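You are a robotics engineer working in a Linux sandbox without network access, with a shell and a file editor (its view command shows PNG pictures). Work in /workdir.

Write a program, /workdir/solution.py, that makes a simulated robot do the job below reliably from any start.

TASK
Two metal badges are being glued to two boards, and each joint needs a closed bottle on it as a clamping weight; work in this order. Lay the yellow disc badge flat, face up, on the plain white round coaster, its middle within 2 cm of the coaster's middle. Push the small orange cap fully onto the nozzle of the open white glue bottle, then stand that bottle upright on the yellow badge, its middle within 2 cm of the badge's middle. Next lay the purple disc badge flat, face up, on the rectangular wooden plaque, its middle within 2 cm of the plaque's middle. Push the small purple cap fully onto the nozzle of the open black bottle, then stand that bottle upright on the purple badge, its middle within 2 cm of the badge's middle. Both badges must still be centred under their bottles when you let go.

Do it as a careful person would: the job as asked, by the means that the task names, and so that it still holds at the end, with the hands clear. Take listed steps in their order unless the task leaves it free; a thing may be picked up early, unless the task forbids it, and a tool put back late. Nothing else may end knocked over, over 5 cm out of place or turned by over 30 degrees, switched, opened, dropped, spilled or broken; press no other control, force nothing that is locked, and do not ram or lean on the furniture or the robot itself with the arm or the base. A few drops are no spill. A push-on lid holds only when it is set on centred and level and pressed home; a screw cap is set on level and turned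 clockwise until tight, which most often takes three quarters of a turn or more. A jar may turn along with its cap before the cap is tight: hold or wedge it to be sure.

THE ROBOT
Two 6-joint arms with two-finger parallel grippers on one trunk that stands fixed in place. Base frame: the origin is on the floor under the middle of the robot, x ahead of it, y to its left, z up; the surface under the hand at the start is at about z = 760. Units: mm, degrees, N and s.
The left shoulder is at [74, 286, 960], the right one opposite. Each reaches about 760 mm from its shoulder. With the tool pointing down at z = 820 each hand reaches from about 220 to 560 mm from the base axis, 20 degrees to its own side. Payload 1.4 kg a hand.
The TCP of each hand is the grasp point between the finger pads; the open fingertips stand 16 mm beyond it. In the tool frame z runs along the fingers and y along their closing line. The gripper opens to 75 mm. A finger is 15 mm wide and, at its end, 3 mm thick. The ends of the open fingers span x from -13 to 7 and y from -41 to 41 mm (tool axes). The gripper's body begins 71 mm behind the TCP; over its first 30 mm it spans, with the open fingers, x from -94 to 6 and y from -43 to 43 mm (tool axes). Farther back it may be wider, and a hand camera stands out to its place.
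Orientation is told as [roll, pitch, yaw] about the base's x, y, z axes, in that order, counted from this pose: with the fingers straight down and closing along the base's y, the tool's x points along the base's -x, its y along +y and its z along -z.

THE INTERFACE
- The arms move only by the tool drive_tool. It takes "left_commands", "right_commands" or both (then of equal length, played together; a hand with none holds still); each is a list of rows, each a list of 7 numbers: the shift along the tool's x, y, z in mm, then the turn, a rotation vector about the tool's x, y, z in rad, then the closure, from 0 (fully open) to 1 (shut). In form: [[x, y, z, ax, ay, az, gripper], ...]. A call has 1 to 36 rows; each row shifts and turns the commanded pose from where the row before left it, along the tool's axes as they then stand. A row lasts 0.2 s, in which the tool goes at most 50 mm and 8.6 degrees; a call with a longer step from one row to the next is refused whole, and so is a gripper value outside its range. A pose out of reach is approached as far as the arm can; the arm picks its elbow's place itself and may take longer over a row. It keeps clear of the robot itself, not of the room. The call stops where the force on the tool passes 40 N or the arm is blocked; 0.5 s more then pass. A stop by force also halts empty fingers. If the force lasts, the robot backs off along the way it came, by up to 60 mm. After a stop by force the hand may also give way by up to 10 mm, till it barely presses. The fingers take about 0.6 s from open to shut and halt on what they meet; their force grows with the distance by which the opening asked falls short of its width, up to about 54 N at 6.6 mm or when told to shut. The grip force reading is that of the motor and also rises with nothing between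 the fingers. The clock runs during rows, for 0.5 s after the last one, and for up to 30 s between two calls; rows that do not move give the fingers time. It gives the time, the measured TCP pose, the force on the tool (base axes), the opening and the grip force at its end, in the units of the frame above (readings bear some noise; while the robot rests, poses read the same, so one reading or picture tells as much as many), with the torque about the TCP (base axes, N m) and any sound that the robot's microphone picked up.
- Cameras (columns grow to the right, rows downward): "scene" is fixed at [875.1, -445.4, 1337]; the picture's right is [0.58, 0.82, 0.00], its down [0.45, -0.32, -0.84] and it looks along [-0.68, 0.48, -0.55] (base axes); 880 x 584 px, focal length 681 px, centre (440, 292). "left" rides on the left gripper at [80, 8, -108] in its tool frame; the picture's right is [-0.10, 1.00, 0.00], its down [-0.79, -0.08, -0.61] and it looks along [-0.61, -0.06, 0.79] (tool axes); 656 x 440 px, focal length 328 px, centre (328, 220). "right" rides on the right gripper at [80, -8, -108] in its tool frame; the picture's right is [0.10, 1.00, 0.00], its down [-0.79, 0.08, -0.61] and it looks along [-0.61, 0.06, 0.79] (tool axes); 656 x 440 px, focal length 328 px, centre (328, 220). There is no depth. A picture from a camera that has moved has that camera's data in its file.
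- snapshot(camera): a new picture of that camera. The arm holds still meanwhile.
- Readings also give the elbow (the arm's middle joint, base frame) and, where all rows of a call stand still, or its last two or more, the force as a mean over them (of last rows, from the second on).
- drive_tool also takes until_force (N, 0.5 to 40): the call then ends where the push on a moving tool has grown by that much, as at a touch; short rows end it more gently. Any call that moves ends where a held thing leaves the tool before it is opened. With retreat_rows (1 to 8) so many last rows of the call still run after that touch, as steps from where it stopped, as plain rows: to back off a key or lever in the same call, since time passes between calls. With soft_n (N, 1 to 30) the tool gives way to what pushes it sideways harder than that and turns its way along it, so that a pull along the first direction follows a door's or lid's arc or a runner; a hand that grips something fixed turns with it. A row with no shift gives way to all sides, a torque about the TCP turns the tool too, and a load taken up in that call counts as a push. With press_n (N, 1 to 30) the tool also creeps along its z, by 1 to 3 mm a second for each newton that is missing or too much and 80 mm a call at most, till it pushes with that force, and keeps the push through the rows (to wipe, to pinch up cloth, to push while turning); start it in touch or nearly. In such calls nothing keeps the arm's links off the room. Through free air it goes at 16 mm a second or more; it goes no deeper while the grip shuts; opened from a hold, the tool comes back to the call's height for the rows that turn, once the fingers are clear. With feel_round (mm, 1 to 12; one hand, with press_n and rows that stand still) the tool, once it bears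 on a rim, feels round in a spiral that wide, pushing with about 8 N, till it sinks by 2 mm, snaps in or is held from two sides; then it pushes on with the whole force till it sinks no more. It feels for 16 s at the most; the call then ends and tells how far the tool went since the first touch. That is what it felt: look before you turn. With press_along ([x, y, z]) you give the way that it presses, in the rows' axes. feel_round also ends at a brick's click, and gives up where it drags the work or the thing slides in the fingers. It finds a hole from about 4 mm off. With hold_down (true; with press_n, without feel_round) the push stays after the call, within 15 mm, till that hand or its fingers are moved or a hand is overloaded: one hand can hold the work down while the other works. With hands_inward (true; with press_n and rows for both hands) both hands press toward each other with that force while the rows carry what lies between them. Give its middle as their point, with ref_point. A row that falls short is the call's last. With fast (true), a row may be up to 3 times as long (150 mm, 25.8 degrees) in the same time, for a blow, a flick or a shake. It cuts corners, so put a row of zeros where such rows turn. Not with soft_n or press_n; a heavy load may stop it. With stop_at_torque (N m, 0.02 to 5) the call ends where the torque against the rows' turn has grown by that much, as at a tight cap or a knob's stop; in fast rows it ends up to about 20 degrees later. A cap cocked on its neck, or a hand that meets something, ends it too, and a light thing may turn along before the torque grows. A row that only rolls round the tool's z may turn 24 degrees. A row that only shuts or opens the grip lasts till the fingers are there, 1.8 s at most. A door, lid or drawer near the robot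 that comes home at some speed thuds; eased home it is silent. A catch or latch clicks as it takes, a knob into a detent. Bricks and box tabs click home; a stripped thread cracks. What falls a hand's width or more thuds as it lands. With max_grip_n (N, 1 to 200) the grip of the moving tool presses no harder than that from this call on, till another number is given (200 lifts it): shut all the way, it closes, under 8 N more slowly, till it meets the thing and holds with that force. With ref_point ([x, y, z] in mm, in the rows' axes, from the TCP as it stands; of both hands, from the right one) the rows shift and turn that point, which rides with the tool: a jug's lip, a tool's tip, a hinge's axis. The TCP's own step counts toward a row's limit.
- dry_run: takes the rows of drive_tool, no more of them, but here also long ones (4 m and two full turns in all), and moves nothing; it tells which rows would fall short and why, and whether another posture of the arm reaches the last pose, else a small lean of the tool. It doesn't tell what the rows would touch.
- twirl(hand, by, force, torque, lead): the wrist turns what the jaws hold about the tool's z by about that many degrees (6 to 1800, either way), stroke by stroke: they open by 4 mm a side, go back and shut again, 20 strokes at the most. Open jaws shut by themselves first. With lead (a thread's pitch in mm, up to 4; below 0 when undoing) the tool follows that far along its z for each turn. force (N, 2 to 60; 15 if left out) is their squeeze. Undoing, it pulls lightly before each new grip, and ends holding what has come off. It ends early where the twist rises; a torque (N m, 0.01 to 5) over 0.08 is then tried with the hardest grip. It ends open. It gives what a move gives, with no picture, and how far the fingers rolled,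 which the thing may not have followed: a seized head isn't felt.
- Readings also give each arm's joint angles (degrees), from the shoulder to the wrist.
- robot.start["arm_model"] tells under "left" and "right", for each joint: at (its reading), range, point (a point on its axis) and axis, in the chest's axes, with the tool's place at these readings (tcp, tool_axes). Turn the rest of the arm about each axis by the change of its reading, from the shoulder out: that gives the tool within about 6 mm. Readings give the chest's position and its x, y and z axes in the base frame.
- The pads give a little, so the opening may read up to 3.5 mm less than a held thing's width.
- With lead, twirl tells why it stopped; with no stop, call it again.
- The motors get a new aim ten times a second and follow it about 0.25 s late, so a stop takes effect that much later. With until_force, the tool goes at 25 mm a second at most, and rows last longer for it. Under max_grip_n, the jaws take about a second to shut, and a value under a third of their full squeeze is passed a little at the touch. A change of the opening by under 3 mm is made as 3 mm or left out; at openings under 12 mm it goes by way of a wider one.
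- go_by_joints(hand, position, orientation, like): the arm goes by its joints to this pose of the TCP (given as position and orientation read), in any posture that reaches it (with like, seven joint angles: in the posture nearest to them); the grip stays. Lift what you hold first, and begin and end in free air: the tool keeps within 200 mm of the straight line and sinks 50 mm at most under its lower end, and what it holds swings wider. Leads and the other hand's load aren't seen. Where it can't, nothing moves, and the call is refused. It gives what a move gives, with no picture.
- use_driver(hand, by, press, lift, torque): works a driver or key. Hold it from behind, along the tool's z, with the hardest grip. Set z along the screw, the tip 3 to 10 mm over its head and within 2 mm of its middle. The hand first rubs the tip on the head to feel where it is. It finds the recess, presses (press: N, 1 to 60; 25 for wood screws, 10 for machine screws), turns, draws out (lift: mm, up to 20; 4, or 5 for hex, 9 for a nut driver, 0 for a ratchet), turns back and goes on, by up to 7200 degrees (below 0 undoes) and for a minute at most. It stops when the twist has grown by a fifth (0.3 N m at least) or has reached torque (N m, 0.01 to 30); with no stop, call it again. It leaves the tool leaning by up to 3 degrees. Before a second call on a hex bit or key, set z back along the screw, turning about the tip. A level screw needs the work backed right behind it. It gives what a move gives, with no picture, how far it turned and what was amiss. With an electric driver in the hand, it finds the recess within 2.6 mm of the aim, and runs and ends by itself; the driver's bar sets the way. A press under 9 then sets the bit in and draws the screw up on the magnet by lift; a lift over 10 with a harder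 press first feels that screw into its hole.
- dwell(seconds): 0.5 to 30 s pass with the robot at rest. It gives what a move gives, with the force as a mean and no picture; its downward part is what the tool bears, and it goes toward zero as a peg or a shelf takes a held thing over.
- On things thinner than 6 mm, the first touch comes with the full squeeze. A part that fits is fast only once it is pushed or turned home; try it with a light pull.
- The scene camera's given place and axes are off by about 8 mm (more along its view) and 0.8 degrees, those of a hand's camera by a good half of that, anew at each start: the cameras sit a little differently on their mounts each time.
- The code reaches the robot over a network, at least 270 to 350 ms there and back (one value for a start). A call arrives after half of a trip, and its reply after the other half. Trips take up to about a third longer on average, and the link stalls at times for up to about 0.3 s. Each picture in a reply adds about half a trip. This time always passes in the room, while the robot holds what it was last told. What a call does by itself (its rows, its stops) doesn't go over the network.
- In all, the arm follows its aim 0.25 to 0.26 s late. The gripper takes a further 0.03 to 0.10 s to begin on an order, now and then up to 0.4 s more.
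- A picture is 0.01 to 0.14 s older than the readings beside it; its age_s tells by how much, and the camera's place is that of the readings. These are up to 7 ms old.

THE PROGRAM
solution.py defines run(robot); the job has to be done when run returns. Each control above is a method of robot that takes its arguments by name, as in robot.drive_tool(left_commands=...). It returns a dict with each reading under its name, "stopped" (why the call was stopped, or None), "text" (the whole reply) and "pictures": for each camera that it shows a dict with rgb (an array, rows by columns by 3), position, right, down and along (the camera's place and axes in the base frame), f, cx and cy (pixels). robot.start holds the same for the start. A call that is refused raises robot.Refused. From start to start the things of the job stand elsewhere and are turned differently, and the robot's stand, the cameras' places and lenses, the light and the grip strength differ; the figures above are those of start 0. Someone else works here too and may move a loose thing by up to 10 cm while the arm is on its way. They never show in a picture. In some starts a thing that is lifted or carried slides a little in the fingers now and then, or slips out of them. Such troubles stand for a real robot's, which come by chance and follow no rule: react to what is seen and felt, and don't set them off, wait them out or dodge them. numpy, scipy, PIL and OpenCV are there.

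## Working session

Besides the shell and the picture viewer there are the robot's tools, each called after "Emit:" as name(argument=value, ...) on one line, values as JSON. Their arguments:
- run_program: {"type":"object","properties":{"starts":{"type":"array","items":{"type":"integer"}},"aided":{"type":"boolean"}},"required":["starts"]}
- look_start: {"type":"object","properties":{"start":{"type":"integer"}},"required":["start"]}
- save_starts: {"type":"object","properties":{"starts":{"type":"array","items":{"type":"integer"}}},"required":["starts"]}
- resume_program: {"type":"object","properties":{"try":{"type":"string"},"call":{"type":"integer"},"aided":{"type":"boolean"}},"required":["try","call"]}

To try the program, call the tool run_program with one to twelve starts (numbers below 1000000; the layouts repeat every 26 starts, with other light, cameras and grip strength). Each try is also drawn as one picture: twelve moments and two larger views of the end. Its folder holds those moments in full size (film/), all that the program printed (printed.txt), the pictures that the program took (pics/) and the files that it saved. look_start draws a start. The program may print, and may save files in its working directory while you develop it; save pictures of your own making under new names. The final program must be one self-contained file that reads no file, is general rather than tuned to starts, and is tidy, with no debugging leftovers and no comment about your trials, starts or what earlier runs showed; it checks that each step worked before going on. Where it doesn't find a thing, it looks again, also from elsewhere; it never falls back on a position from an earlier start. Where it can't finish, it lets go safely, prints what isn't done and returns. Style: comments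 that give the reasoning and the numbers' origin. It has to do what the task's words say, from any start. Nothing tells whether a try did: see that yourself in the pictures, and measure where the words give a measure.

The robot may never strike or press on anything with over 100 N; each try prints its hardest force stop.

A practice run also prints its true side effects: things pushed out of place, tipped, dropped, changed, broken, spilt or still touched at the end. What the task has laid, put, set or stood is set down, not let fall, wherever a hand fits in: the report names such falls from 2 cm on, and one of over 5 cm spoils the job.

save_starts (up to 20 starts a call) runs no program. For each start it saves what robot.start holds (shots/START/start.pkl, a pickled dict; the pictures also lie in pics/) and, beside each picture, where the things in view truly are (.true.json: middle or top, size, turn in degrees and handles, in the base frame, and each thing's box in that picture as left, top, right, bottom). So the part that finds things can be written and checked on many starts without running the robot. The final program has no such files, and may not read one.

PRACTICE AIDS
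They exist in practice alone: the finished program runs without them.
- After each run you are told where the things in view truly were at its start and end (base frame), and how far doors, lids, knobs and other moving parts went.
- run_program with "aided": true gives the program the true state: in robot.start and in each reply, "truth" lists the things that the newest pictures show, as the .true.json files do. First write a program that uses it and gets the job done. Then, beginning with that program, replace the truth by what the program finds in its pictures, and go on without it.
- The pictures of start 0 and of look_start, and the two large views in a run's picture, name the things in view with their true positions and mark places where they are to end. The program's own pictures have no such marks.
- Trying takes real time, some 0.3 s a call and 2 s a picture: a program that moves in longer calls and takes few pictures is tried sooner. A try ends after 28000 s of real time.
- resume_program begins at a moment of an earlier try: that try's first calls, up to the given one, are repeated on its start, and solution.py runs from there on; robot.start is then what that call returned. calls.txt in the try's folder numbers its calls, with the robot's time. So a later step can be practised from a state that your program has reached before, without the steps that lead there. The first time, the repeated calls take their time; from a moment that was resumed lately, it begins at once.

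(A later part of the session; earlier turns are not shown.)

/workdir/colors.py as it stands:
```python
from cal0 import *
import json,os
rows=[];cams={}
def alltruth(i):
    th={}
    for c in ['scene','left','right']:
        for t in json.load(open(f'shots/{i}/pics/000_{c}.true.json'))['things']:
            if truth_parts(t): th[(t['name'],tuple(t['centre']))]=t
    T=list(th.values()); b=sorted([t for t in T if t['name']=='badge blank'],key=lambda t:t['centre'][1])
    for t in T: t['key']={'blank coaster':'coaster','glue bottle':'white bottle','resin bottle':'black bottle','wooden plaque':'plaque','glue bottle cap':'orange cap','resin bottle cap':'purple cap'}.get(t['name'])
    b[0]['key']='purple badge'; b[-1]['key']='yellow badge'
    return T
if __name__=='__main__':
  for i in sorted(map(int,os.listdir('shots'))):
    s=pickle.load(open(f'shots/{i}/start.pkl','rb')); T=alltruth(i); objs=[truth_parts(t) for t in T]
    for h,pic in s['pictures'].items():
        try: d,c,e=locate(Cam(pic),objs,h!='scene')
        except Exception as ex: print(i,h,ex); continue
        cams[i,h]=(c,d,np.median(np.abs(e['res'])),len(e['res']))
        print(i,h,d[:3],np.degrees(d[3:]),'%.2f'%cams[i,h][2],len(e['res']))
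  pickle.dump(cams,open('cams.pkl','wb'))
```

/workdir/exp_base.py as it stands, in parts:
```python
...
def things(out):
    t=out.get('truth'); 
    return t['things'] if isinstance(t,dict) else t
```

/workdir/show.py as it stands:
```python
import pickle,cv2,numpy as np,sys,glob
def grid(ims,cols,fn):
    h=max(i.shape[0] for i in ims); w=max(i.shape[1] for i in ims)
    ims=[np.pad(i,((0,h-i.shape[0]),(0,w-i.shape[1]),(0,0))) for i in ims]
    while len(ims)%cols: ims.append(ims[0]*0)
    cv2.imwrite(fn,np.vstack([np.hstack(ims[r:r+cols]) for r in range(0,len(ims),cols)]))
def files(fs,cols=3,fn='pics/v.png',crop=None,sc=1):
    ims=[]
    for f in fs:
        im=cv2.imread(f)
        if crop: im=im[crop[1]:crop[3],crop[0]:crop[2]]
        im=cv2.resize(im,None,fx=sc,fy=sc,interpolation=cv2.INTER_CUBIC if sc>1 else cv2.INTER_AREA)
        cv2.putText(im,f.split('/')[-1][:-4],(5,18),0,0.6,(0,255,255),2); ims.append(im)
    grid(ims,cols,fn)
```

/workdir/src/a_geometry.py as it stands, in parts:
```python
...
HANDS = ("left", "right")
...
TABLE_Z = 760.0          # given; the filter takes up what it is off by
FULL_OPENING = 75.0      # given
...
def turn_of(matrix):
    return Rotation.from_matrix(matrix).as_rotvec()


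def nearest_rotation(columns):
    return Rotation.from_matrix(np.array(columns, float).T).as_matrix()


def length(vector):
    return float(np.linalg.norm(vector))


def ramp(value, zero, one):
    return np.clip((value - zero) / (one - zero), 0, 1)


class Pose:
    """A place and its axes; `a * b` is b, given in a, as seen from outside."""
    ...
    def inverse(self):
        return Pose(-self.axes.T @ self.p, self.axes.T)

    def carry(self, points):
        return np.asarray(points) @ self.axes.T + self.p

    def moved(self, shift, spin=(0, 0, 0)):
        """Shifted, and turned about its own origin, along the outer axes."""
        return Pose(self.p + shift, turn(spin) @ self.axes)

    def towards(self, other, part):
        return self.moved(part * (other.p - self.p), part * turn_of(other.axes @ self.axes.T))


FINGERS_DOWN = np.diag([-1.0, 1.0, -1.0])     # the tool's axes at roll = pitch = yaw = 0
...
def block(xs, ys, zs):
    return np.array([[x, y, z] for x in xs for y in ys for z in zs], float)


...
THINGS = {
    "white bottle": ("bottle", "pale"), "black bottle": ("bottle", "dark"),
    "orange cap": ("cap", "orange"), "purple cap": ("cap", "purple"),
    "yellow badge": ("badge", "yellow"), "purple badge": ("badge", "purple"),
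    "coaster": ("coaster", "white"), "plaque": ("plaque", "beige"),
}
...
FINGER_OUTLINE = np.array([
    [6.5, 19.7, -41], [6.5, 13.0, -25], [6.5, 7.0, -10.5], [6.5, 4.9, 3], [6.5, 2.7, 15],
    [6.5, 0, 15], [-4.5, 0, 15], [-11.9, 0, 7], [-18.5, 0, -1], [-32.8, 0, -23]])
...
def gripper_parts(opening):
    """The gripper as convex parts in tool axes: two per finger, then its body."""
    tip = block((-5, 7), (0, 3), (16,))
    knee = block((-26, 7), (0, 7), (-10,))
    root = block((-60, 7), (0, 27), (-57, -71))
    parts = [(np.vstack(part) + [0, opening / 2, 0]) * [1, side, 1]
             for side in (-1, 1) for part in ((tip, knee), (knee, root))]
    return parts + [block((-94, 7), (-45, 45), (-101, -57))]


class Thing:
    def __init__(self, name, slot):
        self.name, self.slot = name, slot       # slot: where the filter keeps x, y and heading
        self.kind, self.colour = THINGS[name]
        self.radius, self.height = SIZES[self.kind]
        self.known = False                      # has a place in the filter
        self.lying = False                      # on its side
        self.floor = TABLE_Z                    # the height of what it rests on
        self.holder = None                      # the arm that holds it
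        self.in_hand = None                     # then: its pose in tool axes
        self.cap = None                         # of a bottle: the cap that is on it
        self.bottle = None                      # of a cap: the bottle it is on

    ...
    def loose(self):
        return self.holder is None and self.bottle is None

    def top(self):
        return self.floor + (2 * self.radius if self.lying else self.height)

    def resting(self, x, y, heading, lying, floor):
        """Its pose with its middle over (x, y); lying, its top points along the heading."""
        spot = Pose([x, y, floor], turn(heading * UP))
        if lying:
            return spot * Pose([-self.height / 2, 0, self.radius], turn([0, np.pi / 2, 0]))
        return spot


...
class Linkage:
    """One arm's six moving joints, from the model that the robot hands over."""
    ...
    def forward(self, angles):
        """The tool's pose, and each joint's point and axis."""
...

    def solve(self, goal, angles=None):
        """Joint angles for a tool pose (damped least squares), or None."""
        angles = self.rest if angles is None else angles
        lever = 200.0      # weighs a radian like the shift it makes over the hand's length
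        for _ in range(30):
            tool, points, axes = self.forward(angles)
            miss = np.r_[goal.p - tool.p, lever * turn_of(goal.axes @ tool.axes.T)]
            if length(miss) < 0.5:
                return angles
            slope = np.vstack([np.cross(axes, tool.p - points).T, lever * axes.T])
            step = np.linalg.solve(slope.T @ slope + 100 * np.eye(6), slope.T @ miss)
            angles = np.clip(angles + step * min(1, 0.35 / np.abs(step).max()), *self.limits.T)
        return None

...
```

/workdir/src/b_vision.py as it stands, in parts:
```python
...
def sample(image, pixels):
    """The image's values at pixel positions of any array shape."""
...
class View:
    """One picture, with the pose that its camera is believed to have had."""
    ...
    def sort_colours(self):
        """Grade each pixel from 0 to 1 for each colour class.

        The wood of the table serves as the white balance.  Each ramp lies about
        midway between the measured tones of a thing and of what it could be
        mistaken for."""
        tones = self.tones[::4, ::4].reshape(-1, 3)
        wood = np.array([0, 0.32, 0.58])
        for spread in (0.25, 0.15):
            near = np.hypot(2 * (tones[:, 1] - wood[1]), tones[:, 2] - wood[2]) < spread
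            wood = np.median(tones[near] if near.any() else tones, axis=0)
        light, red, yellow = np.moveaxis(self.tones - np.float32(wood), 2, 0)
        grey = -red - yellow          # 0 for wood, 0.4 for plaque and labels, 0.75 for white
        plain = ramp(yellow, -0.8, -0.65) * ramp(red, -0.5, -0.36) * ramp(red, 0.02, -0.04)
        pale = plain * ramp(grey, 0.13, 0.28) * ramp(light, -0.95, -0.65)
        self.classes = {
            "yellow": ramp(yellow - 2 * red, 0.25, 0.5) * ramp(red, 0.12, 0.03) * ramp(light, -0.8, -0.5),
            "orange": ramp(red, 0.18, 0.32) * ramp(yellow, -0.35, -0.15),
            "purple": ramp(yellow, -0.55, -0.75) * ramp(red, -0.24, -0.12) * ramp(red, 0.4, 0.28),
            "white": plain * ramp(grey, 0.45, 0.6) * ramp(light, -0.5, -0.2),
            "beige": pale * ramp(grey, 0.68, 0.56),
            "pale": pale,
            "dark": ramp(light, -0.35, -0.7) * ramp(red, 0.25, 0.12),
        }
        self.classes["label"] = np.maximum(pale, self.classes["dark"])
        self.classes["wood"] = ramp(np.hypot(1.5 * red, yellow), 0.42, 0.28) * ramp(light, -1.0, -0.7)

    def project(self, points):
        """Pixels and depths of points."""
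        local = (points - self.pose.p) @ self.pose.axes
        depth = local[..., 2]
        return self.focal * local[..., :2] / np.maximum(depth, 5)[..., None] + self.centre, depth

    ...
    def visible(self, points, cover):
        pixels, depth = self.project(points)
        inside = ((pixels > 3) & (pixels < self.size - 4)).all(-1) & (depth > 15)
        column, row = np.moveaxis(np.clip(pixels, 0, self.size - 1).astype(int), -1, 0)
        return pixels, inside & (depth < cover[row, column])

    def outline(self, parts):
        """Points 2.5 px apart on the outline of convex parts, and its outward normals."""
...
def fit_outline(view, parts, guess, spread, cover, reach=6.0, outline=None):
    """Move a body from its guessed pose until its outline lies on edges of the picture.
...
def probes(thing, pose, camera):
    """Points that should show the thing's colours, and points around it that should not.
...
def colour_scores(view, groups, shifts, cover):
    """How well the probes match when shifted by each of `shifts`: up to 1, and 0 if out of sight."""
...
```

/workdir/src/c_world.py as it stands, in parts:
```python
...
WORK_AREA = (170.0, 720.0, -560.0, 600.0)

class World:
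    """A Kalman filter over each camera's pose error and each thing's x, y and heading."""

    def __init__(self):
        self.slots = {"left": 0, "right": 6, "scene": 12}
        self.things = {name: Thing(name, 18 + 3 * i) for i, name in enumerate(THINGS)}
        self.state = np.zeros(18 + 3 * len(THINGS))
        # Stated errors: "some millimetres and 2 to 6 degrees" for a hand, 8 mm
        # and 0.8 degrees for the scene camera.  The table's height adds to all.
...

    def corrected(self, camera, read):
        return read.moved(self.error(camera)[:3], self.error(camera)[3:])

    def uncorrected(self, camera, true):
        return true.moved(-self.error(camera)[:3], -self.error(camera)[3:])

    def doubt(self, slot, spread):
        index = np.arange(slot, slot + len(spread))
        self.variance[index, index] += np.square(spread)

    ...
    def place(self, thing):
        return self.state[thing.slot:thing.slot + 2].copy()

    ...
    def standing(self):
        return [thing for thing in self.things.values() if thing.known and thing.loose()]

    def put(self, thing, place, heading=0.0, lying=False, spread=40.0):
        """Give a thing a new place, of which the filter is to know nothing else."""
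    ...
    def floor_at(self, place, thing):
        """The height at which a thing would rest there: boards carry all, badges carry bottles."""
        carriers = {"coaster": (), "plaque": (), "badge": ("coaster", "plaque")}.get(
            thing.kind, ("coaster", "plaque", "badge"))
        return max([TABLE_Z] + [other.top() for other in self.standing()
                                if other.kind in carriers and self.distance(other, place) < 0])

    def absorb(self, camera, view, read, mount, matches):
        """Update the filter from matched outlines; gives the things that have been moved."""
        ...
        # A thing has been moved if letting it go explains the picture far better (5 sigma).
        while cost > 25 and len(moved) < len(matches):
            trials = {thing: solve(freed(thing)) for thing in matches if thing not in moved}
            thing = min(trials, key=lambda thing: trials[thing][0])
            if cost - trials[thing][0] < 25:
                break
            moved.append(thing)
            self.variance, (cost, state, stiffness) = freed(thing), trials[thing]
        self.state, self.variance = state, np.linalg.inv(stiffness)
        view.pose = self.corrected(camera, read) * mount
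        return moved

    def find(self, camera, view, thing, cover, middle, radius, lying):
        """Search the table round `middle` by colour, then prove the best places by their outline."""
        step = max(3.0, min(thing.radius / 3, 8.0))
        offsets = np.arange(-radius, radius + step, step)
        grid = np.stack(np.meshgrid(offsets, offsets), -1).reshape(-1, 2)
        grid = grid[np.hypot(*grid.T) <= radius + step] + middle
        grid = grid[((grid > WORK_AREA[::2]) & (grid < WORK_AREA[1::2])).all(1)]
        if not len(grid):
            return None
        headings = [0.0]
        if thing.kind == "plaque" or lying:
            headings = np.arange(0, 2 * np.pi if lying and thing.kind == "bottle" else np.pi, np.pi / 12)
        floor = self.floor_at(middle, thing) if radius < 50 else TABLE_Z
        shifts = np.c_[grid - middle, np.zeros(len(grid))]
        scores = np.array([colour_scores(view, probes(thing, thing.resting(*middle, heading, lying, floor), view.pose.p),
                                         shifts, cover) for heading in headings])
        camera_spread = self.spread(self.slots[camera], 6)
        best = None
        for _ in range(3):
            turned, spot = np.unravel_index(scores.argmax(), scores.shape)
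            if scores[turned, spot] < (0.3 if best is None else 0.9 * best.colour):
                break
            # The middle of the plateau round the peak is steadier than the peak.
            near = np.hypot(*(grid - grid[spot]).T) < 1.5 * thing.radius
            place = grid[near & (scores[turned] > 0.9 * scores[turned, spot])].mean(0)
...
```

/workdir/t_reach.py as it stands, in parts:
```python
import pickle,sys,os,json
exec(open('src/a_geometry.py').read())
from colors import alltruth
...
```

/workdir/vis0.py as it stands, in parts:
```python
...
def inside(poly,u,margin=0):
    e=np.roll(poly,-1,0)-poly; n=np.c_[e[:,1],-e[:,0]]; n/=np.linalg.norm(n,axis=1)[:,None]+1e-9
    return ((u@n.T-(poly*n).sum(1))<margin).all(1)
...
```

```bash
cd /workdir; python3 - <<'E'
import re
a=open('src/a_geometry.py').read()
a=a.replace('''            if length(miss) < 0.5:
                return angles
            slope = np.vstack([np.cross(axes, tool.p - points).T, lever * axes.T])
            step = np.linalg.solve(slope.T @ slope + 100 * np.eye(6), slope.T @ miss)
''','''            if length(miss) < 0.05:
                return angles
            slope = np.vstack([np.cross(axes, tool.p - points).T, lever * axes.T])
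            step = np.linalg.solve(slope.T @ slope + min(100, 10 * length(miss)) * np.eye(6), slope.T @ miss)
''')
a=a.replace('''    def solve(self, goal, angles=None):''','''    def slope(self, angles):
        """How the TCP shifts and turns per radian of each joint."""
        tool, points, axes = self.forward(angles)
        return np.vstack([np.cross(axes, tool.p - points).T, axes.T])

    def solve(self, goal, angles=None):''')
a=a.replace('''    return parts + [block((-94, 7), (-45, 45), (-101, -57))]
''','''    return parts + [block((-94, 7), (-62, 62), (-101, -71))]


# What follows behind the gripper, with some room to spare: the camera on its stalk and the wrist.
CAMERA_AND_WRIST = [block((62, 104), (-28, 28), (-132, -88)), block((0, 70), (-15, 15), (-140, -105)),
                    block((-88, 0), (-45, 45), (-285, -101))]
''')
a=a.replace('''        self.known = False                      # has a place in the filter
''','''        self.known = False                      # has a place in the filter
        self.refuted = []                       # places where a look-alike was taken for it
''')
a+='''

class Setback(Exception):
    """A step did not work; the job is taken up again from what the cameras then show."""
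'''
open('src/a_geometry.py','w').write(a)

b=open('src/b_vision.py').read()
b=b.replace('''"yellow": ramp(yellow - 2 * red, 0.25, 0.5) * ramp(red, 0.12, 0.03) * ramp(light, -0.8, -0.5),''',
'''"yellow": (ramp(yellow - 2 * red, 0.25, 0.5) * ramp(red, 0.12, 0.03) * ramp(red, -0.36, -0.26)
                       * ramp(light, -0.8, -0.5)),''')
open('src/b_vision.py','w').write(b)

c=open('src/c_world.py').read()
old=c[c.index('class World:'):c.index('    def corrected')]
new='''# Offsets of the joints explain an arm's error up to a rest of this size (mm, rad),
# which is another one once the joints have turned by about POSTURE_SCALE.
POSTURE_REST = np.array([2.5] * 3 + [0.009] * 3)
POSTURE_SCALE = np.radians(50)


class World:
    """A Kalman filter over the cameras' pose errors and each thing's x, y and heading.

    A camera's error is a shift and a turn; for a hand, six joint offsets follow,
    from which its error in another posture is foreseen."""

    def __init__(self):
        self.slots = {"left": 0, "right": 12, "scene": 24}
        self.things = {name: Thing(name, 30 + 3 * i) for i, name in enumerate(THINGS)}
        self.state = np.zeros(30 + 3 * len(THINGS))
        # The scene camera is said to be off by 8 mm and 0.8 degrees.
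        self.variance = np.diag(np.r_[np.zeros(24), [7.0] * 3, [0.01] * 3, [100.0, 100.0, 1.0] * len(THINGS)] ** 2)

    def add_arm(self, hand, slope):
        """A hand is said to be off by "some millimetres and mostly 2 to 6 degrees"."""
        span = slice(self.slots[hand], self.slots[hand] + 12)
        causes = np.vstack([np.eye(6), np.linalg.inv(slope)]) * ([6.0] * 3 + [0.045] * 3)
        self.variance[span, span] = causes @ causes.T
        self.doubt(span.start, POSTURE_REST)

    def foresee(self, hand, before, after, travel, arrived=False):
        """A hand's error after its joints have turned by `travel`, given the arm's two slopes."""
        slot, keep = self.slots[hand], np.exp(-travel / POSTURE_SCALE)
        step = np.eye(len(self.state))
        step[slot:slot + 6, slot:slot + 12] = np.c_[keep * np.eye(6), after - keep * before]
        state = step @ self.state
        if arrived:
            self.state, self.variance = state, step @ self.variance @ step.T
            self.doubt(slot, POSTURE_REST * np.sqrt(1 - keep ** 2))
        return state[slot:slot + 6]

    def error(self, camera):
        return self.state[self.slots[camera]:][:6]

'''
c=c.replace(old,new)
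c=c.replace('''    def uncorrected(self, camera, true):
        return true.moved(-self.error(camera)[:3], -self.error(camera)[3:])

''','')
c=c.replace('''        self.state, self.variance = state, np.linalg.inv(stiffness)
''','''        variance = np.linalg.inv(stiffness)
        self.state, self.variance = state, (variance + variance.T) / 2
''')
old=c[c.index('        if not len(grid):\n'):c.index('        camera_spread = self.spread')]
new='''        headings = [self.state[thing.slot + 2] if thing.known else 0.0]
        if (thing.kind == "plaque" or lying) and not thing.known:
            headings = np.arange(0, 2 * np.pi if lying and thing.kind == "bottle" else np.pi, np.pi / 12)
        floor = thing.floor if thing.known else TABLE_Z
        groups = [probes(thing, thing.resting(*middle, heading, lying, floor), view.pose.p) for heading in headings]
        # A few probes sort out most places cheaply.
        colour, points, _ = groups[0][0]
        shifts = np.c_[grid - middle, np.zeros(len(grid))]
        keep = colour_scores(view, [(colour, points[::4], True)], shifts, cover) > 0.1 if len(grid) else []
        if not np.any(keep):
            return None
        grid, shifts = grid[keep], shifts[keep]
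        scores = np.array([colour_scores(view, group, shifts, cover) for group in groups])
'''
c=c.replace(old,new)
c=c.replace('''        grid = grid[((grid > WORK_AREA[::2]) & (grid < WORK_AREA[1::2])).all(1)]
''','''        grid = grid[((grid > WORK_AREA[::2]) & (grid < WORK_AREA[1::2])).all(1)]
''')
open('src/c_world.py','w').write(c)
E
cat > src/d_arm.py <<'E'
# ------------------------------------------------------------------ the arms

# Each joint is a spring with dry friction.  Both were measured, from the shoulder
# out: how far a joint trails its command in a slow move (taken 15 % short, so that
# corrections do not overshoot), and how far it gives under load (N mm per rad).
FRICTION = np.radians([0.23, 0.33, 0.5, 0.42, 0.3, 0.3])
STIFFNESS = np.array([80e3, 80e3, 80e3, 10e3, 10e3, 10e3])
BRISK, STEADY, SLOW = 45.0, 24.0, 6.0       # mm a row; 50 are allowed


def stated_pose(picture):
    return Pose(picture["position"], nearest_rotation([picture["right"], picture["down"], picture["along"]]))


class Arm:
    """One arm: moves in the corrected frame, grips, and knows where its camera sits."""

    def __init__(self, robot, world, hand):
        self.robot, self.world, self.hand = robot, world, hand
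        self.linkage = Linkage(robot.start, hand)
        self.angles = self.linkage.rest
        self.slope = self.linkage.slope(self.angles)
        world.add_arm(hand, self.slope)
        self.note(robot.start)
        self.command = self.read            # where the rows have left the commanded pose
        self.sag = np.zeros(6)              # the joints' lag without friction
        self.closure = 1 - min(self.opening / FULL_OPENING, 1)
        self.held = None
        self.stated_mount = self.mount = self.read.inverse() * stated_pose(robot.start["pictures"][hand])

    def note(self, reply):
        def reading(name):
            return reply[f"{self.hand}_{name}"]

        axes = Rotation.from_euler("xyz", reading("orientation"), degrees=True).as_matrix() @ FINGERS_DOWN
        self.arrive(Pose(reading("position"), axes), np.radians(reading("joint angles"))[self.linkage.used])
        self.opening = reading("gripper_width")
        self.force = np.array(reply.get(f"{self.hand}_mean force", reading("wrist_force")))

    def arrive(self, read, rough_angles):
        angles = self.linkage.solve(read, rough_angles)     # finer than the angles' own readings
        angles = rough_angles if angles is None else angles
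        slope = self.linkage.slope(angles)
        self.world.foresee(self.hand, self.slope, slope, length(angles - self.angles), arrived=True)
        self.read, self.angles, self.slope = read, angles, slope

    @property
    def tool(self):
        return self.world.corrected(self.hand, self.read)

    def parts(self):
        """The whole arm and what it holds, as convex parts."""
        tool, ball = self.tool, 42 * block((-1, 1), (-1, 1), (-1, 1))
        _, joints, _ = self.linkage.forward(self.angles)
        links = [np.vstack([joints[i] + ball, joints[i + 1] + ball]) for i in range(3)]
        hand = gripper_parts(self.opening) + CAMERA_AND_WRIST + self.load_parts()
        return links + [tool.carry(part) for part in hand]

    def load_parts(self):
        return [self.held.in_hand.carry(part) for part in self.held.parts()] if self.held else []

    def find_mount(self, picture):
        """Find where the camera really sits, from the outline of the open fingers."""
        view = View(picture, self.stated_mount)
        steps = np.linspace(0.1, 0.9, 5)[:, None, None]
        points, ways = [], []
        for side in (-1, 1):
            corners = ((FINGER_OUTLINE + [0, self.opening / 2, 0]) * [1, side, 1])[::side]
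            points.append((corners[:-1] * (1 - steps) + corners[1:] * steps).reshape(-1, 3))
            ways.append(np.tile(np.diff(corners, axis=0), (len(steps), 1)))
        points = np.vstack(points)
        along = view.project(points + 0.01 * np.vstack(ways))[0] - view.project(points)[0]
        normals = along[:, ::-1] * [-1, 1] / np.linalg.norm(along, axis=1)[:, None]
        # The mount is off by 3 to 4.5 mm on each axis (one sigma): search to 4 sigma, dark inside.
        shifts = block(np.arange(-16, 17, 2), np.arange(-16, 17, 2), np.arange(-16, 17, 4))
        pixels = view.project((shifts @ view.pose.axes.T)[:, None] + points)[0]
        grey = cv2.GaussianBlur(view.smooth.mean(2), (0, 0), 1.3)
        score = np.clip(sample(grey, pixels + 3 * normals) - sample(grey, pixels - 3 * normals), -30, 50).mean(1)
        fit = fit_outline(view, None, Pose(view.pose.axes @ shifts[score.argmax()]),
                          np.array([3.0] * 3 + [0.005] * 3), view.cover([], 0), 5.0,
                          lambda pose: (pose.carry(points), normals))
        if fit:
            self.mount = fit.pose.inverse() * self.stated_mount
        return fit is not None and fit.support > 0.75

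    def joints_for(self, goal, angles):
        """The joint readings at which the tool will truly be at `goal`, or None."""
        error = self.world.error(self.hand)
        for _ in range(2):
            angles = self.linkage.solve(goal.moved(-error[:3], -error[3:]), angles)
            if angles is None:
                return None
            error = self.world.foresee(self.hand, self.slope, self.linkage.slope(angles), length(angles - self.angles))
        return angles

    def send(self, rows, **options):
        for first in range(0, len(rows), 36):
            reply = self.robot.drive_tool(**{f"{self.hand}_commands": rows[first:first + 36]}, **options)
            self.note(reply)
            if reply["stopped"] or "short" in reply["text"]:
                # The robot has then moved its commanded pose to the measured one.
                self.command, self.sag = self.read, np.zeros(6)
                raise Setback(f"{self.hand} arm: {reply['stopped'] or 'a move fell short'}")
        return reply

    def drive(self, legs, still=0):
        """Take the commanded pose through (joint angles, mm a row) in straight lines."""
        rows = []
        for angles, pace in legs:
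            start, end = self.command, self.linkage.forward(angles)[0]
            # Counting a radian as 320 mm keeps a brisk row under the 8.6 degrees allowed.
            count = int(max(length(end.p - start.p), 320 * length(turn_of(end.axes @ start.axes.T))) / pace) + 1
            for k in range(1, count + 1):
                pose = start.towards(end, k / count)
                step, self.command = self.command.inverse() * pose, pose
                rows.append([*map(float, step.p), *map(float, turn_of(step.axes)), self.closure])
        return self.send(rows + [[0.0] * 6 + [self.closure]] * still)

    def move(self, *goals, pace=BRISK, touching=False):
        """Go through true poses, the last 12 mm slowly, leading each joint by its friction."""
        start = goals[-2] if len(goals) > 1 else self.tool
        legs = [(goal, pace) for goal in goals[:-1]]
        rest = max(length(goals[-1].p - start.p), 320 * length(turn_of(goals[-1].axes @ start.axes.T)))
        if rest > 20:
            legs.append((start.towards(goals[-1], 1 - 12 / rest), pace))
        angles, commands = self.angles, []
        for goal, pace in legs + [(goals[-1], min(pace, SLOW))]:
            before, angles = angles, self.joints_for(goal, angles)
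            if angles is None:
                raise Setback(f"{self.hand} arm: out of reach")
            way = np.clip((angles - before) / 0.002, -1, 1)     # 0.002 rad is under 1 mm at the tool
            commands.append((angles + self.sag + FRICTION * way, pace))
        start_angles = self.angles
        self.drive(commands)
        if not touching:
            lag = commands[-1][0] - self.angles
            slid = (np.abs(way) == 1) & (way * (self.angles - start_angles) > 0.004)
            self.sag = np.where(slid, lag - FRICTION * way, np.clip(self.sag, lag - FRICTION, lag + FRICTION))

    def miss(self, goal):
        """How far the tool is from a pose, taken 30 mm from the TCP."""
        tool = self.tool
        return np.hypot(length(goal.p - tool.p), 30 * length(turn_of(goal.axes @ tool.axes.T)))

    def settle(self, goal, tolerance, pace=STEADY):
        for _ in range(4):
            if self.miss(goal) < tolerance:
                return
            self.move(goal, pace=pace)

    def relax(self):
        """Take the tension out of the joints, so that the hand stays put when the fingers move."""
        self.drive([(self.angles + self.sag, SLOW)])

    def fingers(self, opening, force=None):
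        self.closure = float(1 - opening / FULL_OPENING)
        self.send([[0.0] * 6 + [self.closure]] * (3 if force else 1), **({"max_grip_n": force} if force else {}))
E
cat > src/e_rig.py <<'E'
# ------------------------------------------------------- looking and planning

class Rig:
    """The robot with its two arms, and the world as its cameras have shown it."""

    def __init__(self, robot):
        self.robot, self.world = robot, World()
        self.things = self.world.things
        self.arms = {hand: Arm(robot, self.world, hand) for hand in HANDS}
        self.views = {}

    def snapshot(self, camera):
        return self.robot.snapshot(camera=camera)["pictures"][camera]

    def look(self, camera, picture=None):
        """Take a picture and learn all that it shows; gives the things that were found in it."""
        world, arm = self.world, self.arms.get(camera)
        picture = picture or self.snapshot(camera)
        read, mount = stated_pose(picture), Pose()
        if arm:
            read, mount = read * arm.stated_mount.inverse(), arm.mount
            arm.arrive(read, arm.angles)
        view = self.views[camera] = View(picture, mount)
        view.sort_colours()
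        view.robot = view.cover(gripper_parts(arm.opening) if arm else [], 2)
        if arm and arm.held:
            self.watch_load(arm, view)
            view.robot = np.minimum(view.robot, view.cover(arm.load_parts(), 4))
        view.pose = world.corrected(camera, read) * mount
        others = [part for other in self.arms.values() if other is not arm for part in other.parts()]
        view.robot = np.minimum(view.robot, view.cover(others, 4))

        # Things are first sought where they are believed to be.  That corrects the
        # camera's pose, so a second round finds more; the last seeks what is lost.
        seen = set()
        for stage in ("near", "again", "anywhere"):
            matches = {}
            for thing in self.things.values():
                if thing in seen or not thing.loose():
                    continue
                if stage == "anywhere" and thing.known and self.is_gone(camera, view, thing):
                    thing.known = False
                if thing.known != (stage == "anywhere"):
                    match = self.seek(camera, view, thing)
                    if match:
                        matches[thing] = match
            if matches:
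                for thing, match in matches.items():
                    if not thing.known:
                        world.put(thing, match.place, match.heading, match.lying)
                world.absorb(camera, view, read, mount, matches)
                seen |= set(matches)
                for thing in world.standing():
                    thing.floor = world.floor_at(world.place(thing), thing)
        return seen

    def cover_for(self, view, thing):
        """What hides a thing: the robot, and all things but those that it could rest on."""
        parts = [self.world.pose(other).carry(part) for other in self.world.standing()
                 if other is not thing and other.top() > thing.floor + thing.height / 4 for part in other.parts()]
        return np.minimum(view.robot, view.cover(parts, 3))

    def doubt_at(self, camera, view, thing):
        """How far off a thing's place may seem from this camera, in mm (one sigma)."""
        sight = self.world.pose(thing).p - view.pose.p
        spread = self.world.spread(self.world.slots[camera], 6)
        return length([*self.world.spread(thing.slot, 2), *spread[:3], *(spread[3:] * length(sight))])

    def seek(self, camera, view, thing):
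        world, cover = self.world, self.cover_for(view, thing)
        if thing.known:
            radius = min(10 + 1.5 * self.doubt_at(camera, view, thing), 70)
            return world.find(camera, view, thing, cover, world.place(thing), radius, thing.lying)
        middle = np.reshape(WORK_AREA, (2, 2)).mean(1)
        stances = (False, True) if thing.kind in ("cap", "bottle") and thing.touched else (False,)
        matches = [world.find(camera, view, thing, cover, middle, 650, lying) for lying in stances]
        return max(filter(None, matches), key=lambda match: match.merit, default=None)

    def is_gone(self, camera, view, thing):
        """Whether a thing's place is in plain sight and shows nothing of its colour."""
        cover = self.cover_for(view, thing)
        groups = probes(thing, self.world.pose(thing), view.pose.p)
        inner = np.vstack([points for _, points, inside in groups if inside])
        shifts = block((-4, 0, 4), (-4, 0, 4), (0,))
        return view.visible(inner, cover)[1].mean() > 0.8 and colour_scores(view, groups, shifts, cover).max() < 0.25

    def watch_load(self, arm, view):
        pass
E
sed -i 's/        self.refuted = \[\]  .*/        self.touched = False                    # has been in a hand, so it may have fallen over/' src/a_geometry.py
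cat > dev.py <<'E'
import glob,pickle,sys,os,time,json
def source(): return '\n\n'.join(open(f).read().rstrip('\n')+'\n' for f in sorted(glob.glob('/workdir/src/*.py')))
E
cat > t_survey.py <<'E'
from dev import *
exec(source())
from show import grid
from colors import alltruth
np.set_printoptions(precision=1,suppress=True,linewidth=190)
class Fake:
    def __init__(s,st): s.start=st
starts=list(map(int,sys.argv[1:])) or sorted(map(int,os.listdir('shots')))
for i in starts:
    s=pickle.load(open(f'shots/{i}/start.pkl','rb')); T={t['key']:np.array(t['centre'][:2]) for t in alltruth(i)}
    t0=time.time(); rig=Rig(Fake(s)); ok=[rig.arms[h].find_mount(s['pictures'][h]) for h in HANDS]
    n=[]
    for c in ('scene','left','right'): n.append(len(rig.look(c,s['pictures'][c])))
    E={k:rig.world.place(t)-T[k] for k,t in rig.things.items() if t.known and k in T}
    m=np.median(list(E.values()),0)
    print(i,ok,n,'off',m,'unknown',[k for k,t in rig.things.items() if not t.known],{k:(e-m).round(0).tolist() for k,e in E.items() if length(e-m)>3},'%.1fs'%(time.time()-t0))
E
python3 t_survey.py
```

```text
0 [np.True_, np.True_] [8, 7, 7] off [-3.6 -0.4] unknown [] {'white bottle': [-2.0, 7.0], 'black bottle': [4.0, -4.0]} 1.6s
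1 [np.True_, np.True_] [8, 3, 4] off [ 0.7 -3.8] unknown [] {} 1.0s
2 [np.True_, np.True_] [8, 7, 7] off [-3.9 -5.3] unknown [] {'white bottle': [4.0, 6.0], 'black bottle': [-0.0, -6.0], 'plaque': [8.0, -1.0]} 1.0s
3 [np.True_, np.True_] [8, 8, 7] off [0.5 2.7] unknown [] {'white bottle': [-1.0, 4.0], 'black bottle': [15.0, -6.0], 'purple badge': [1.0, -3.0], 'plaque': [9.0, -2.0]} 1.0s
4 [np.True_, np.True_] [8, 7, 7] off [-0.6 -0.6] unknown [] {'black bottle': [3.0, -6.0]} 1.2s
5 [np.True_, np.True_] [8, 8, 8] off [-2.9  9.8] unknown [] {'white bottle': [6.0, -1.0], 'black bottle': [-1.0, -5.0], 'yellow badge': [3.0, 1.0], 'purple badge': [-4.0, 2.0], 'plaque': [-3.0, -1.0]} 1.0s
6 [np.True_, np.True_] [8, 7, 7] off [-0.8 -8.6] unknown [] {'black bottle': [8.0, -4.0]} 0.9s
7 [np.True_, np.True_] [8, 7, 7] off [ 0.6 -1.4] unknown [] {} 1.0s
8 [np.True_, np.True_] [8, 7, 7] off [-6.6 -2.7] unknown [] {'black bottle': [2.0, -4.0]} 1.1s
9 [np.True_, np.True_] [7, 7, 8] off [-0.2  1.5] unknown [] {'black bottle': [9.0, -5.0]} 1.2s
10 [np.True_, np.True_] [8, 8, 8] off [2.9 2.9] unknown [] {'black bottle': [7.0, -4.0]} 1.0s
11 [np.True_, np.True_] [8, 8, 8] off [-1.7 -1. ] unknown [] {'black bottle': [6.0, -6.0], 'plaque': [-0.0, -3.0]} 1.2s
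12 [np.True_, np.True_] [8, 4, 5] off [-0.4 -1.8] unknown [] {'white bottle': [1.0, 4.0], 'black bottle': [-1.0, -7.0], 'yellow badge': [1.0, 4.0], 'purple badge': [-2.0, -2.0]} 0.9s
13 [np.True_, np.True_] [8, 3, 8] off [-3.8 -6. ] unknown [] {'white bottle': [5.0, 2.0], 'black bottle': [-2.0, -4.0], 'purple badge': [-3.0, -1.0]} 1.0s
14 [np.True_, np.True_] [6, 7, 8] off [ 1.8 -0.1] unknown [] {'black bottle': [14.0, -4.0]} 1.1s
15 [np.True_, np.True_] [6, 7, 8] off [1.3 1. ] unknown [] {'black bottle': [7.0, -2.0], 'plaque': [22.0, -20.0]} 1.1s
16 [np.True_, np.True_] [8, 7, 7] off [-0.2  0.3] unknown [] {'white bottle': [3.0, 0.0], 'black bottle': [5.0, -6.0], 'purple badge': [-3.0, -1.0], 'plaque': [-2.0, -2.0]} 1.1s
17 [np.True_, np.True_] [8, 3, 7] off [-9.  -8.7] unknown [] {'white bottle': [5.0, 2.0], 'black bottle': [-5.0, -15.0], 'yellow badge': [4.0, 0.0]} 0.9s
18 [np.True_, np.True_] [8, 7, 7] off [1.  0.3] unknown [] {'white bottle': [2.0, 2.0], 'black bottle': [0.0, -6.0]} 1.2s
19 [np.True_, np.True_] [8, 4, 6] off [-1.6 -7.4] unknown [] {'white bottle': [3.0, 5.0], 'black bottle': [-3.0, -16.0]} 1.0s
20 [np.True_, np.True_] [8, 7, 7] off [-3.1 -4. ] unknown [] {'black bottle': [0.0, -9.0]} 0.9s
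21 [np.True_, np.True_] [8, 7, 7] off [2.9 0. ] unknown [] {'black bottle': [7.0, -6.0], 'yellow badge': [2.0, 3.0]} 0.8s
22 [np.True_, np.True_] [7, 8, 1] off [-3.8 -4.1] unknown [] {} 0.8s
23 [np.True_, np.True_] [6, 7, 7] off [ 1.6 -3. ] unknown [] {'black bottle': [-1.0, -7.0]} 1.1s
24 [np.True_, np.True_] [8, 6, 7] off [ 2.8 -2.8] unknown [] {'black bottle': [8.0, -4.0], 'plaque': [19.0, 750.0]} 0.8s
25 [np.True_, np.True_] [8, 7, 8] off [0.5 3.5] unknown [] {'black bottle': [8.0, -5.0], 'plaque': [1.0, -3.0]} 1.0s
26 [np.True_, np.True_] [8, 8, 7] off [-2.7 -4.1] unknown [] {'white bottle': [1.0, 3.0], 'black bottle': [4.0, -5.0], 'plaque': [-0.0, -3.0]} 0.8s
27 [np.True_, np.True_] [8, 4, 4] off [-4.5  5.7] unknown [] {'white bottle': [0.0, 4.0], 'black bottle': [-0.0, -3.0]} 0.9s
28 [np.True_, np.True_] [7, 3, 8] off [-0.6 -8. ] unknown [] {'black bottle': [8.0, -3.0]} 1.2s
29 [np.True_, np.True_] [7, 7, 7] off [-5.1  4.4] unknown ['black bottle'] {'white bottle': [-1.0, 3.0], 'plaque': [6.0, -2.0]} 1.3s
30 [np.True_, np.True_] [7, 7, 7] off [-0.   3.1] unknown [] {} 0.9s
31 [np.True_, np.True_] [8, 7, 7] off [0.3 0.9] unknown [] {'white bottle': [3.0, 1.0]} 0.9s
32 [np.True_, np.True_] [8, 6, 8] off [-0.9  1.3] unknown [] {} 1.1s
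33 [np.True_, np.True_] [8, 7, 8] off [-8.2 -2.6] unknown [] {'white bottle': [-3.0, 5.0], 'black bottle': [12.0, -3.0], 'yellow badge': [-3.0, 0.0], 'purple badge': [3.0, -2.0]} 0.9s
34 [np.True_, np.True_] [8, 7, 7] off [-1.7 -2. ] unknown [] {'white bottle': [-1.0, 3.0], 'black bottle': [4.0, -0.0]} 0.7s
35 [np.True_, np.True_] [8, 7, 7] off [4.3 0.2] unknown [] {'white bottle': [2.0, 4.0], 'black bottle': [-2.0, -3.0], 'plaque': [4.0, -1.0]} 0.8s
36 [np.True_, np.True_] [7, 8, 8] off [ 0.3 -3.5] unknown [] {'black bottle': [2.0, -7.0], 'purple badge': [-3.0, -1.0]} 1.0s
37 [np.True_, np.True_] [8, 7, 1] off [ 2.4 -2.4] unknown [] {'white bottle': [2.0, 4.0], 'black bottle': [-4.0, -5.0], 'purple badge': [-1.0, -4.0], 'plaque': [5.0, -9.0]} 0.8s
38 [np.True_, np.True_] [7, 3, 5] off [ -0.6 -23.5] unknown [] {'white bottle': [-2.0, -10.0], 'black bottle': [-1.0, -6.0], 'purple cap': [1.0, 16.0], 'yellow badge': [5.0, -1.0], 'coaster': [3.0, 16.0]} 0.9s
39 [np.True_, np.True_] [8, 7, 8] off [-1.7  4.2] unknown [] {'white bottle': [3.0, 3.0], 'black bottle': [5.0, -6.0], 'purple badge': [-2.0, -2.0], 'plaque': [-1.0, -3.0]} 1.1s
1000 [np.True_, np.True_] [7, 4, 4] off [-3.9  0.4] unknown [] {'plaque': [5.0, 673.0]} 0.9s
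5001 [np.True_, np.True_] [7, 7, 7] off [1.2 8.1] unknown [] {'white bottle': [1.0, 4.0], 'plaque': [6.0, -1.0]} 1.1s
77777 [np.True_, np.True_] [8, 8, 8] off [3.6 1.3] unknown [] {'white bottle': [1.0, 3.0], 'black bottle': [8.0, -9.0], 'purple badge': [-2.0, -4.0], 'plaque': [5.0, -6.0]} 1.0s
123456 [np.True_, np.True_] [8, 6, 7] off [-0.8 -6.2] unknown [] {'black bottle': [1.0, -4.0]} 1.1s
400000 [np.True_, np.True_] [5, 7, 7] off [-2.4 -0.9] unknown [] {'black bottle': [9.0, -2.0], 'plaque': [22.0, -20.0]} 1.3s
999999 [np.True_, np.True_] [8, 4, 8] off [-1.2 -6. ] unknown [] {'black bottle': [4.0, -6.0], 'purple badge': [-3.0, -1.0], 'plaque': [-1.0, -3.0]} 1.1s
```

```bash
cd /workdir; cat >> dev.py <<'E'
import numpy as np,cv2
def overlay(rig,view,rgb,matches=None,sc=3):
    im=cv2.resize((255*(rgb[:,:,::-1]/255)**.7).astype(np.uint8),None,fx=sc,fy=sc,interpolation=cv2.INTER_CUBIC)
    def dot(u,col,r=1): cv2.circle(im,tuple(np.clip(np.round(((u+0.5)*sc-0.5)*16),-1e6,1e6).astype(int).tolist()),int(16*r),col,-1,cv2.LINE_AA,4)
    items=[[rig.world.pose(t).carry(p) for p in t.parts()] for t in rig.world.standing()]
    for a in rig.arms.values():
        if a.held: items.append([a.tool.carry(p) for p in a.load_parts()])
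    for parts in items:
        P,N=view.outline(parts)
        for u in view.project(P)[0] if len(P) else []: dot(u,(0,255,0),0.9)
    for t,m in (matches or {}).items():
        for u,w in zip(m.targets,m.weights): dot(u,(0,0,255) if w>0.3 else (255,0,0),0.9)
    return im
def crop_at(im,u,half,sc=3):
    x,y=((u+.5)*sc).astype(int); im=np.pad(im,((half,half),(half,half),(0,0))); x=np.clip(x,0,im.shape[1]-2*half); y=np.clip(y,0,im.shape[0]-2*half)
    return im[y:y+2*half,x:x+2*half].copy()
def spy(World):
    rec={}
    old=World.absorb
    def absorb(self,camera,view,read,mount,matches):
        rec.update(matches); moved=old(self,camera,view,read,mount,matches)
        if moved: rec.setdefault('moved',[]).extend(t.name for t in moved)
        return moved
    World.absorb=absorb
    return rec
E
cat > t_ov.py <<'E'
from dev import *
exec(source())
from show import grid
from colors import alltruth
np.set_printoptions(precision=1,suppress=True,linewidth=190)
class Fake:
    def __init__(s,st): s.start=st
rec=spy(World); ims=[]
i=int(sys.argv[1]); names=sys.argv[2].split(',')
s=pickle.load(open(f'shots/{i}/start.pkl','rb')); T={t['key']:np.array(t['centre'][:2]) for t in alltruth(i)}
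rig=Rig(Fake(s)); ok=[rig.arms[h].find_mount(s['pictures'][h]) for h in HANDS]
for c in ('scene','left','right'):
    rec.clear(); rig.look(c,s['pictures'][c]); print(c,'moved',rec.pop('moved',None),rig.world.error(c)*[1,1,1,57,57,57])
    for t,m in rec.items(): print('  ',t.name,'sup %.2f seen %.2f col %.2f'%(m.support,m.seen,m.colour),m.change*[1,1,1,57,57,57],rig.world.place(t)-T.get(t.name,0))
    v=rig.views[c]; im=overlay(rig,v,s['pictures'][c]['rgb'],rec)
    for n in names:
        t=rig.things[n]; ims.append(crop_at(im,v.project(rig.world.pose(t).p+UP*t.height/2)[0],240))
grid(ims,len(names),'pics/v.png')
E
python3 t_ov.py 3 "black bottle,white bottle,plaque"
```

```text
scene moved None [ 0.5  2.2 16.1 -1.4  0.   0.3]
   white bottle sup 0.99 seen 1.00 col 0.93 [ -2.8 -20.4  19.7   0.2   0.1  -0.9] [3.6 6.5]
   black bottle sup 0.66 seen 1.00 col 0.61 [  0.7  22.8 -21.4   1.4  -0.   -2.2] [5.8 1. ]
   orange cap sup 0.96 seen 1.00 col 1.00 [-0.1  5.8 -6.9  0.1  0.   0.1] [ 2.1 -0.5]
   purple cap sup 1.00 seen 1.00 col 1.00 [-0.3 -0.9 -0.6 -0.   0.1 -0. ] [1.4 1.3]
   yellow badge sup 0.90 seen 0.70 col 1.00 [ 2.3  1.7 -1.9 -0.1  0.   1.9] [ 0.6 -0.1]
   purple badge sup 1.00 seen 1.00 col 1.00 [-0.4 -8.2 13.5  0.2  0.1 -1.4] [ 1.9 -2.1]
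   coaster sup 1.00 seen 1.00 col 1.00 [ -0.8 -20.   18.5   0.    0.   -2.3] [3.6 2.2]
   plaque sup 0.92 seen 1.00 col 1.00 [-0.4 -4.  10.2 -2.9 -0.1 -0.5] [4.4 2.4]
left moved ['plaque', 'black bottle'] [-1.9 -0.3  1.1  1.  -2.1 -0. ]
   white bottle sup 0.68 seen 0.42 col 0.50 [ 6.9 -0.  16.5 -0.2 -0.1  1.1] [-1.5  1.1]
   black bottle sup 0.90 seen 1.00 col 0.91 [ 1.7 -6.6  3.3 -3.2  0.8  2.8] [ 3.6 -6.6]
   orange cap sup 0.92 seen 1.00 col 1.00 [ 3.9 -4.6 -9.2 -1.4  0.6  0.1] [-0.2 -2.6]
   purple cap sup 1.00 seen 1.00 col 1.00 [-0.4 -0.4 -0.3 -1.4  0.4 -0.2] [-1.2 -2.1]
   yellow badge sup 1.00 seen 1.00 col 1.00 [  5.2   0.7 -13.    0.9   2.4   5.2] [-2.7 -2.6]
   purple badge sup 1.00 seen 1.00 col 1.00 [-1.2  4.2  7.5 -0.8  1.  -3.4] [ 0.6 -4.5]
   coaster sup 1.00 seen 1.00 col 1.00 [-0.   0.5  0.2 -1.2  3.3 -0.7] [-0.3 -0.8]
   plaque sup 0.79 seen 0.67 col 0.98 [ 3.3  0.8  2.1  2.7  2.7 -0.7] [ 4.2 -5.1]
right moved ['black bottle', 'plaque'] [-1.7 -8.5  5.4 -5.2  0.4 -1.3]
   black bottle sup 0.66 seen 1.00 col 0.86 [17.7  2.2 -7.9  3.6 -3.3 -2.5] [15.2 -3.2]
   orange cap sup 1.00 seen 1.00 col 1.00 [ 1.   2.1 -1.8  1.   0.4  0.1] [0.1 2.2]
   purple cap sup 1.00 seen 1.00 col 1.00 [-4.7 -6.7 11.8  0.7  0.4 -0.3] [-1.1  3.1]
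   yellow badge sup 0.93 seen 1.00 col 1.00 [ -5.3 -14.3  14.8  -0.5  -2.5   0.2] [-1.5  3.6]
   purple badge sup 1.00 seen 1.00 col 1.00 [-4.1 -0.9 10.9  2.1 -1.5  3.3] [ 1.8 -0.3]
   coaster sup 0.96 seen 0.83 col 1.00 [-23.8 -18.5  30.8   3.1  -1.   -0.2] [0.8 5. ]
   plaque sup 0.97 seen 0.71 col 1.00 [-6.5 -3.3  9.7  3.6  3.6  3.2] [9.5 0.7]
```

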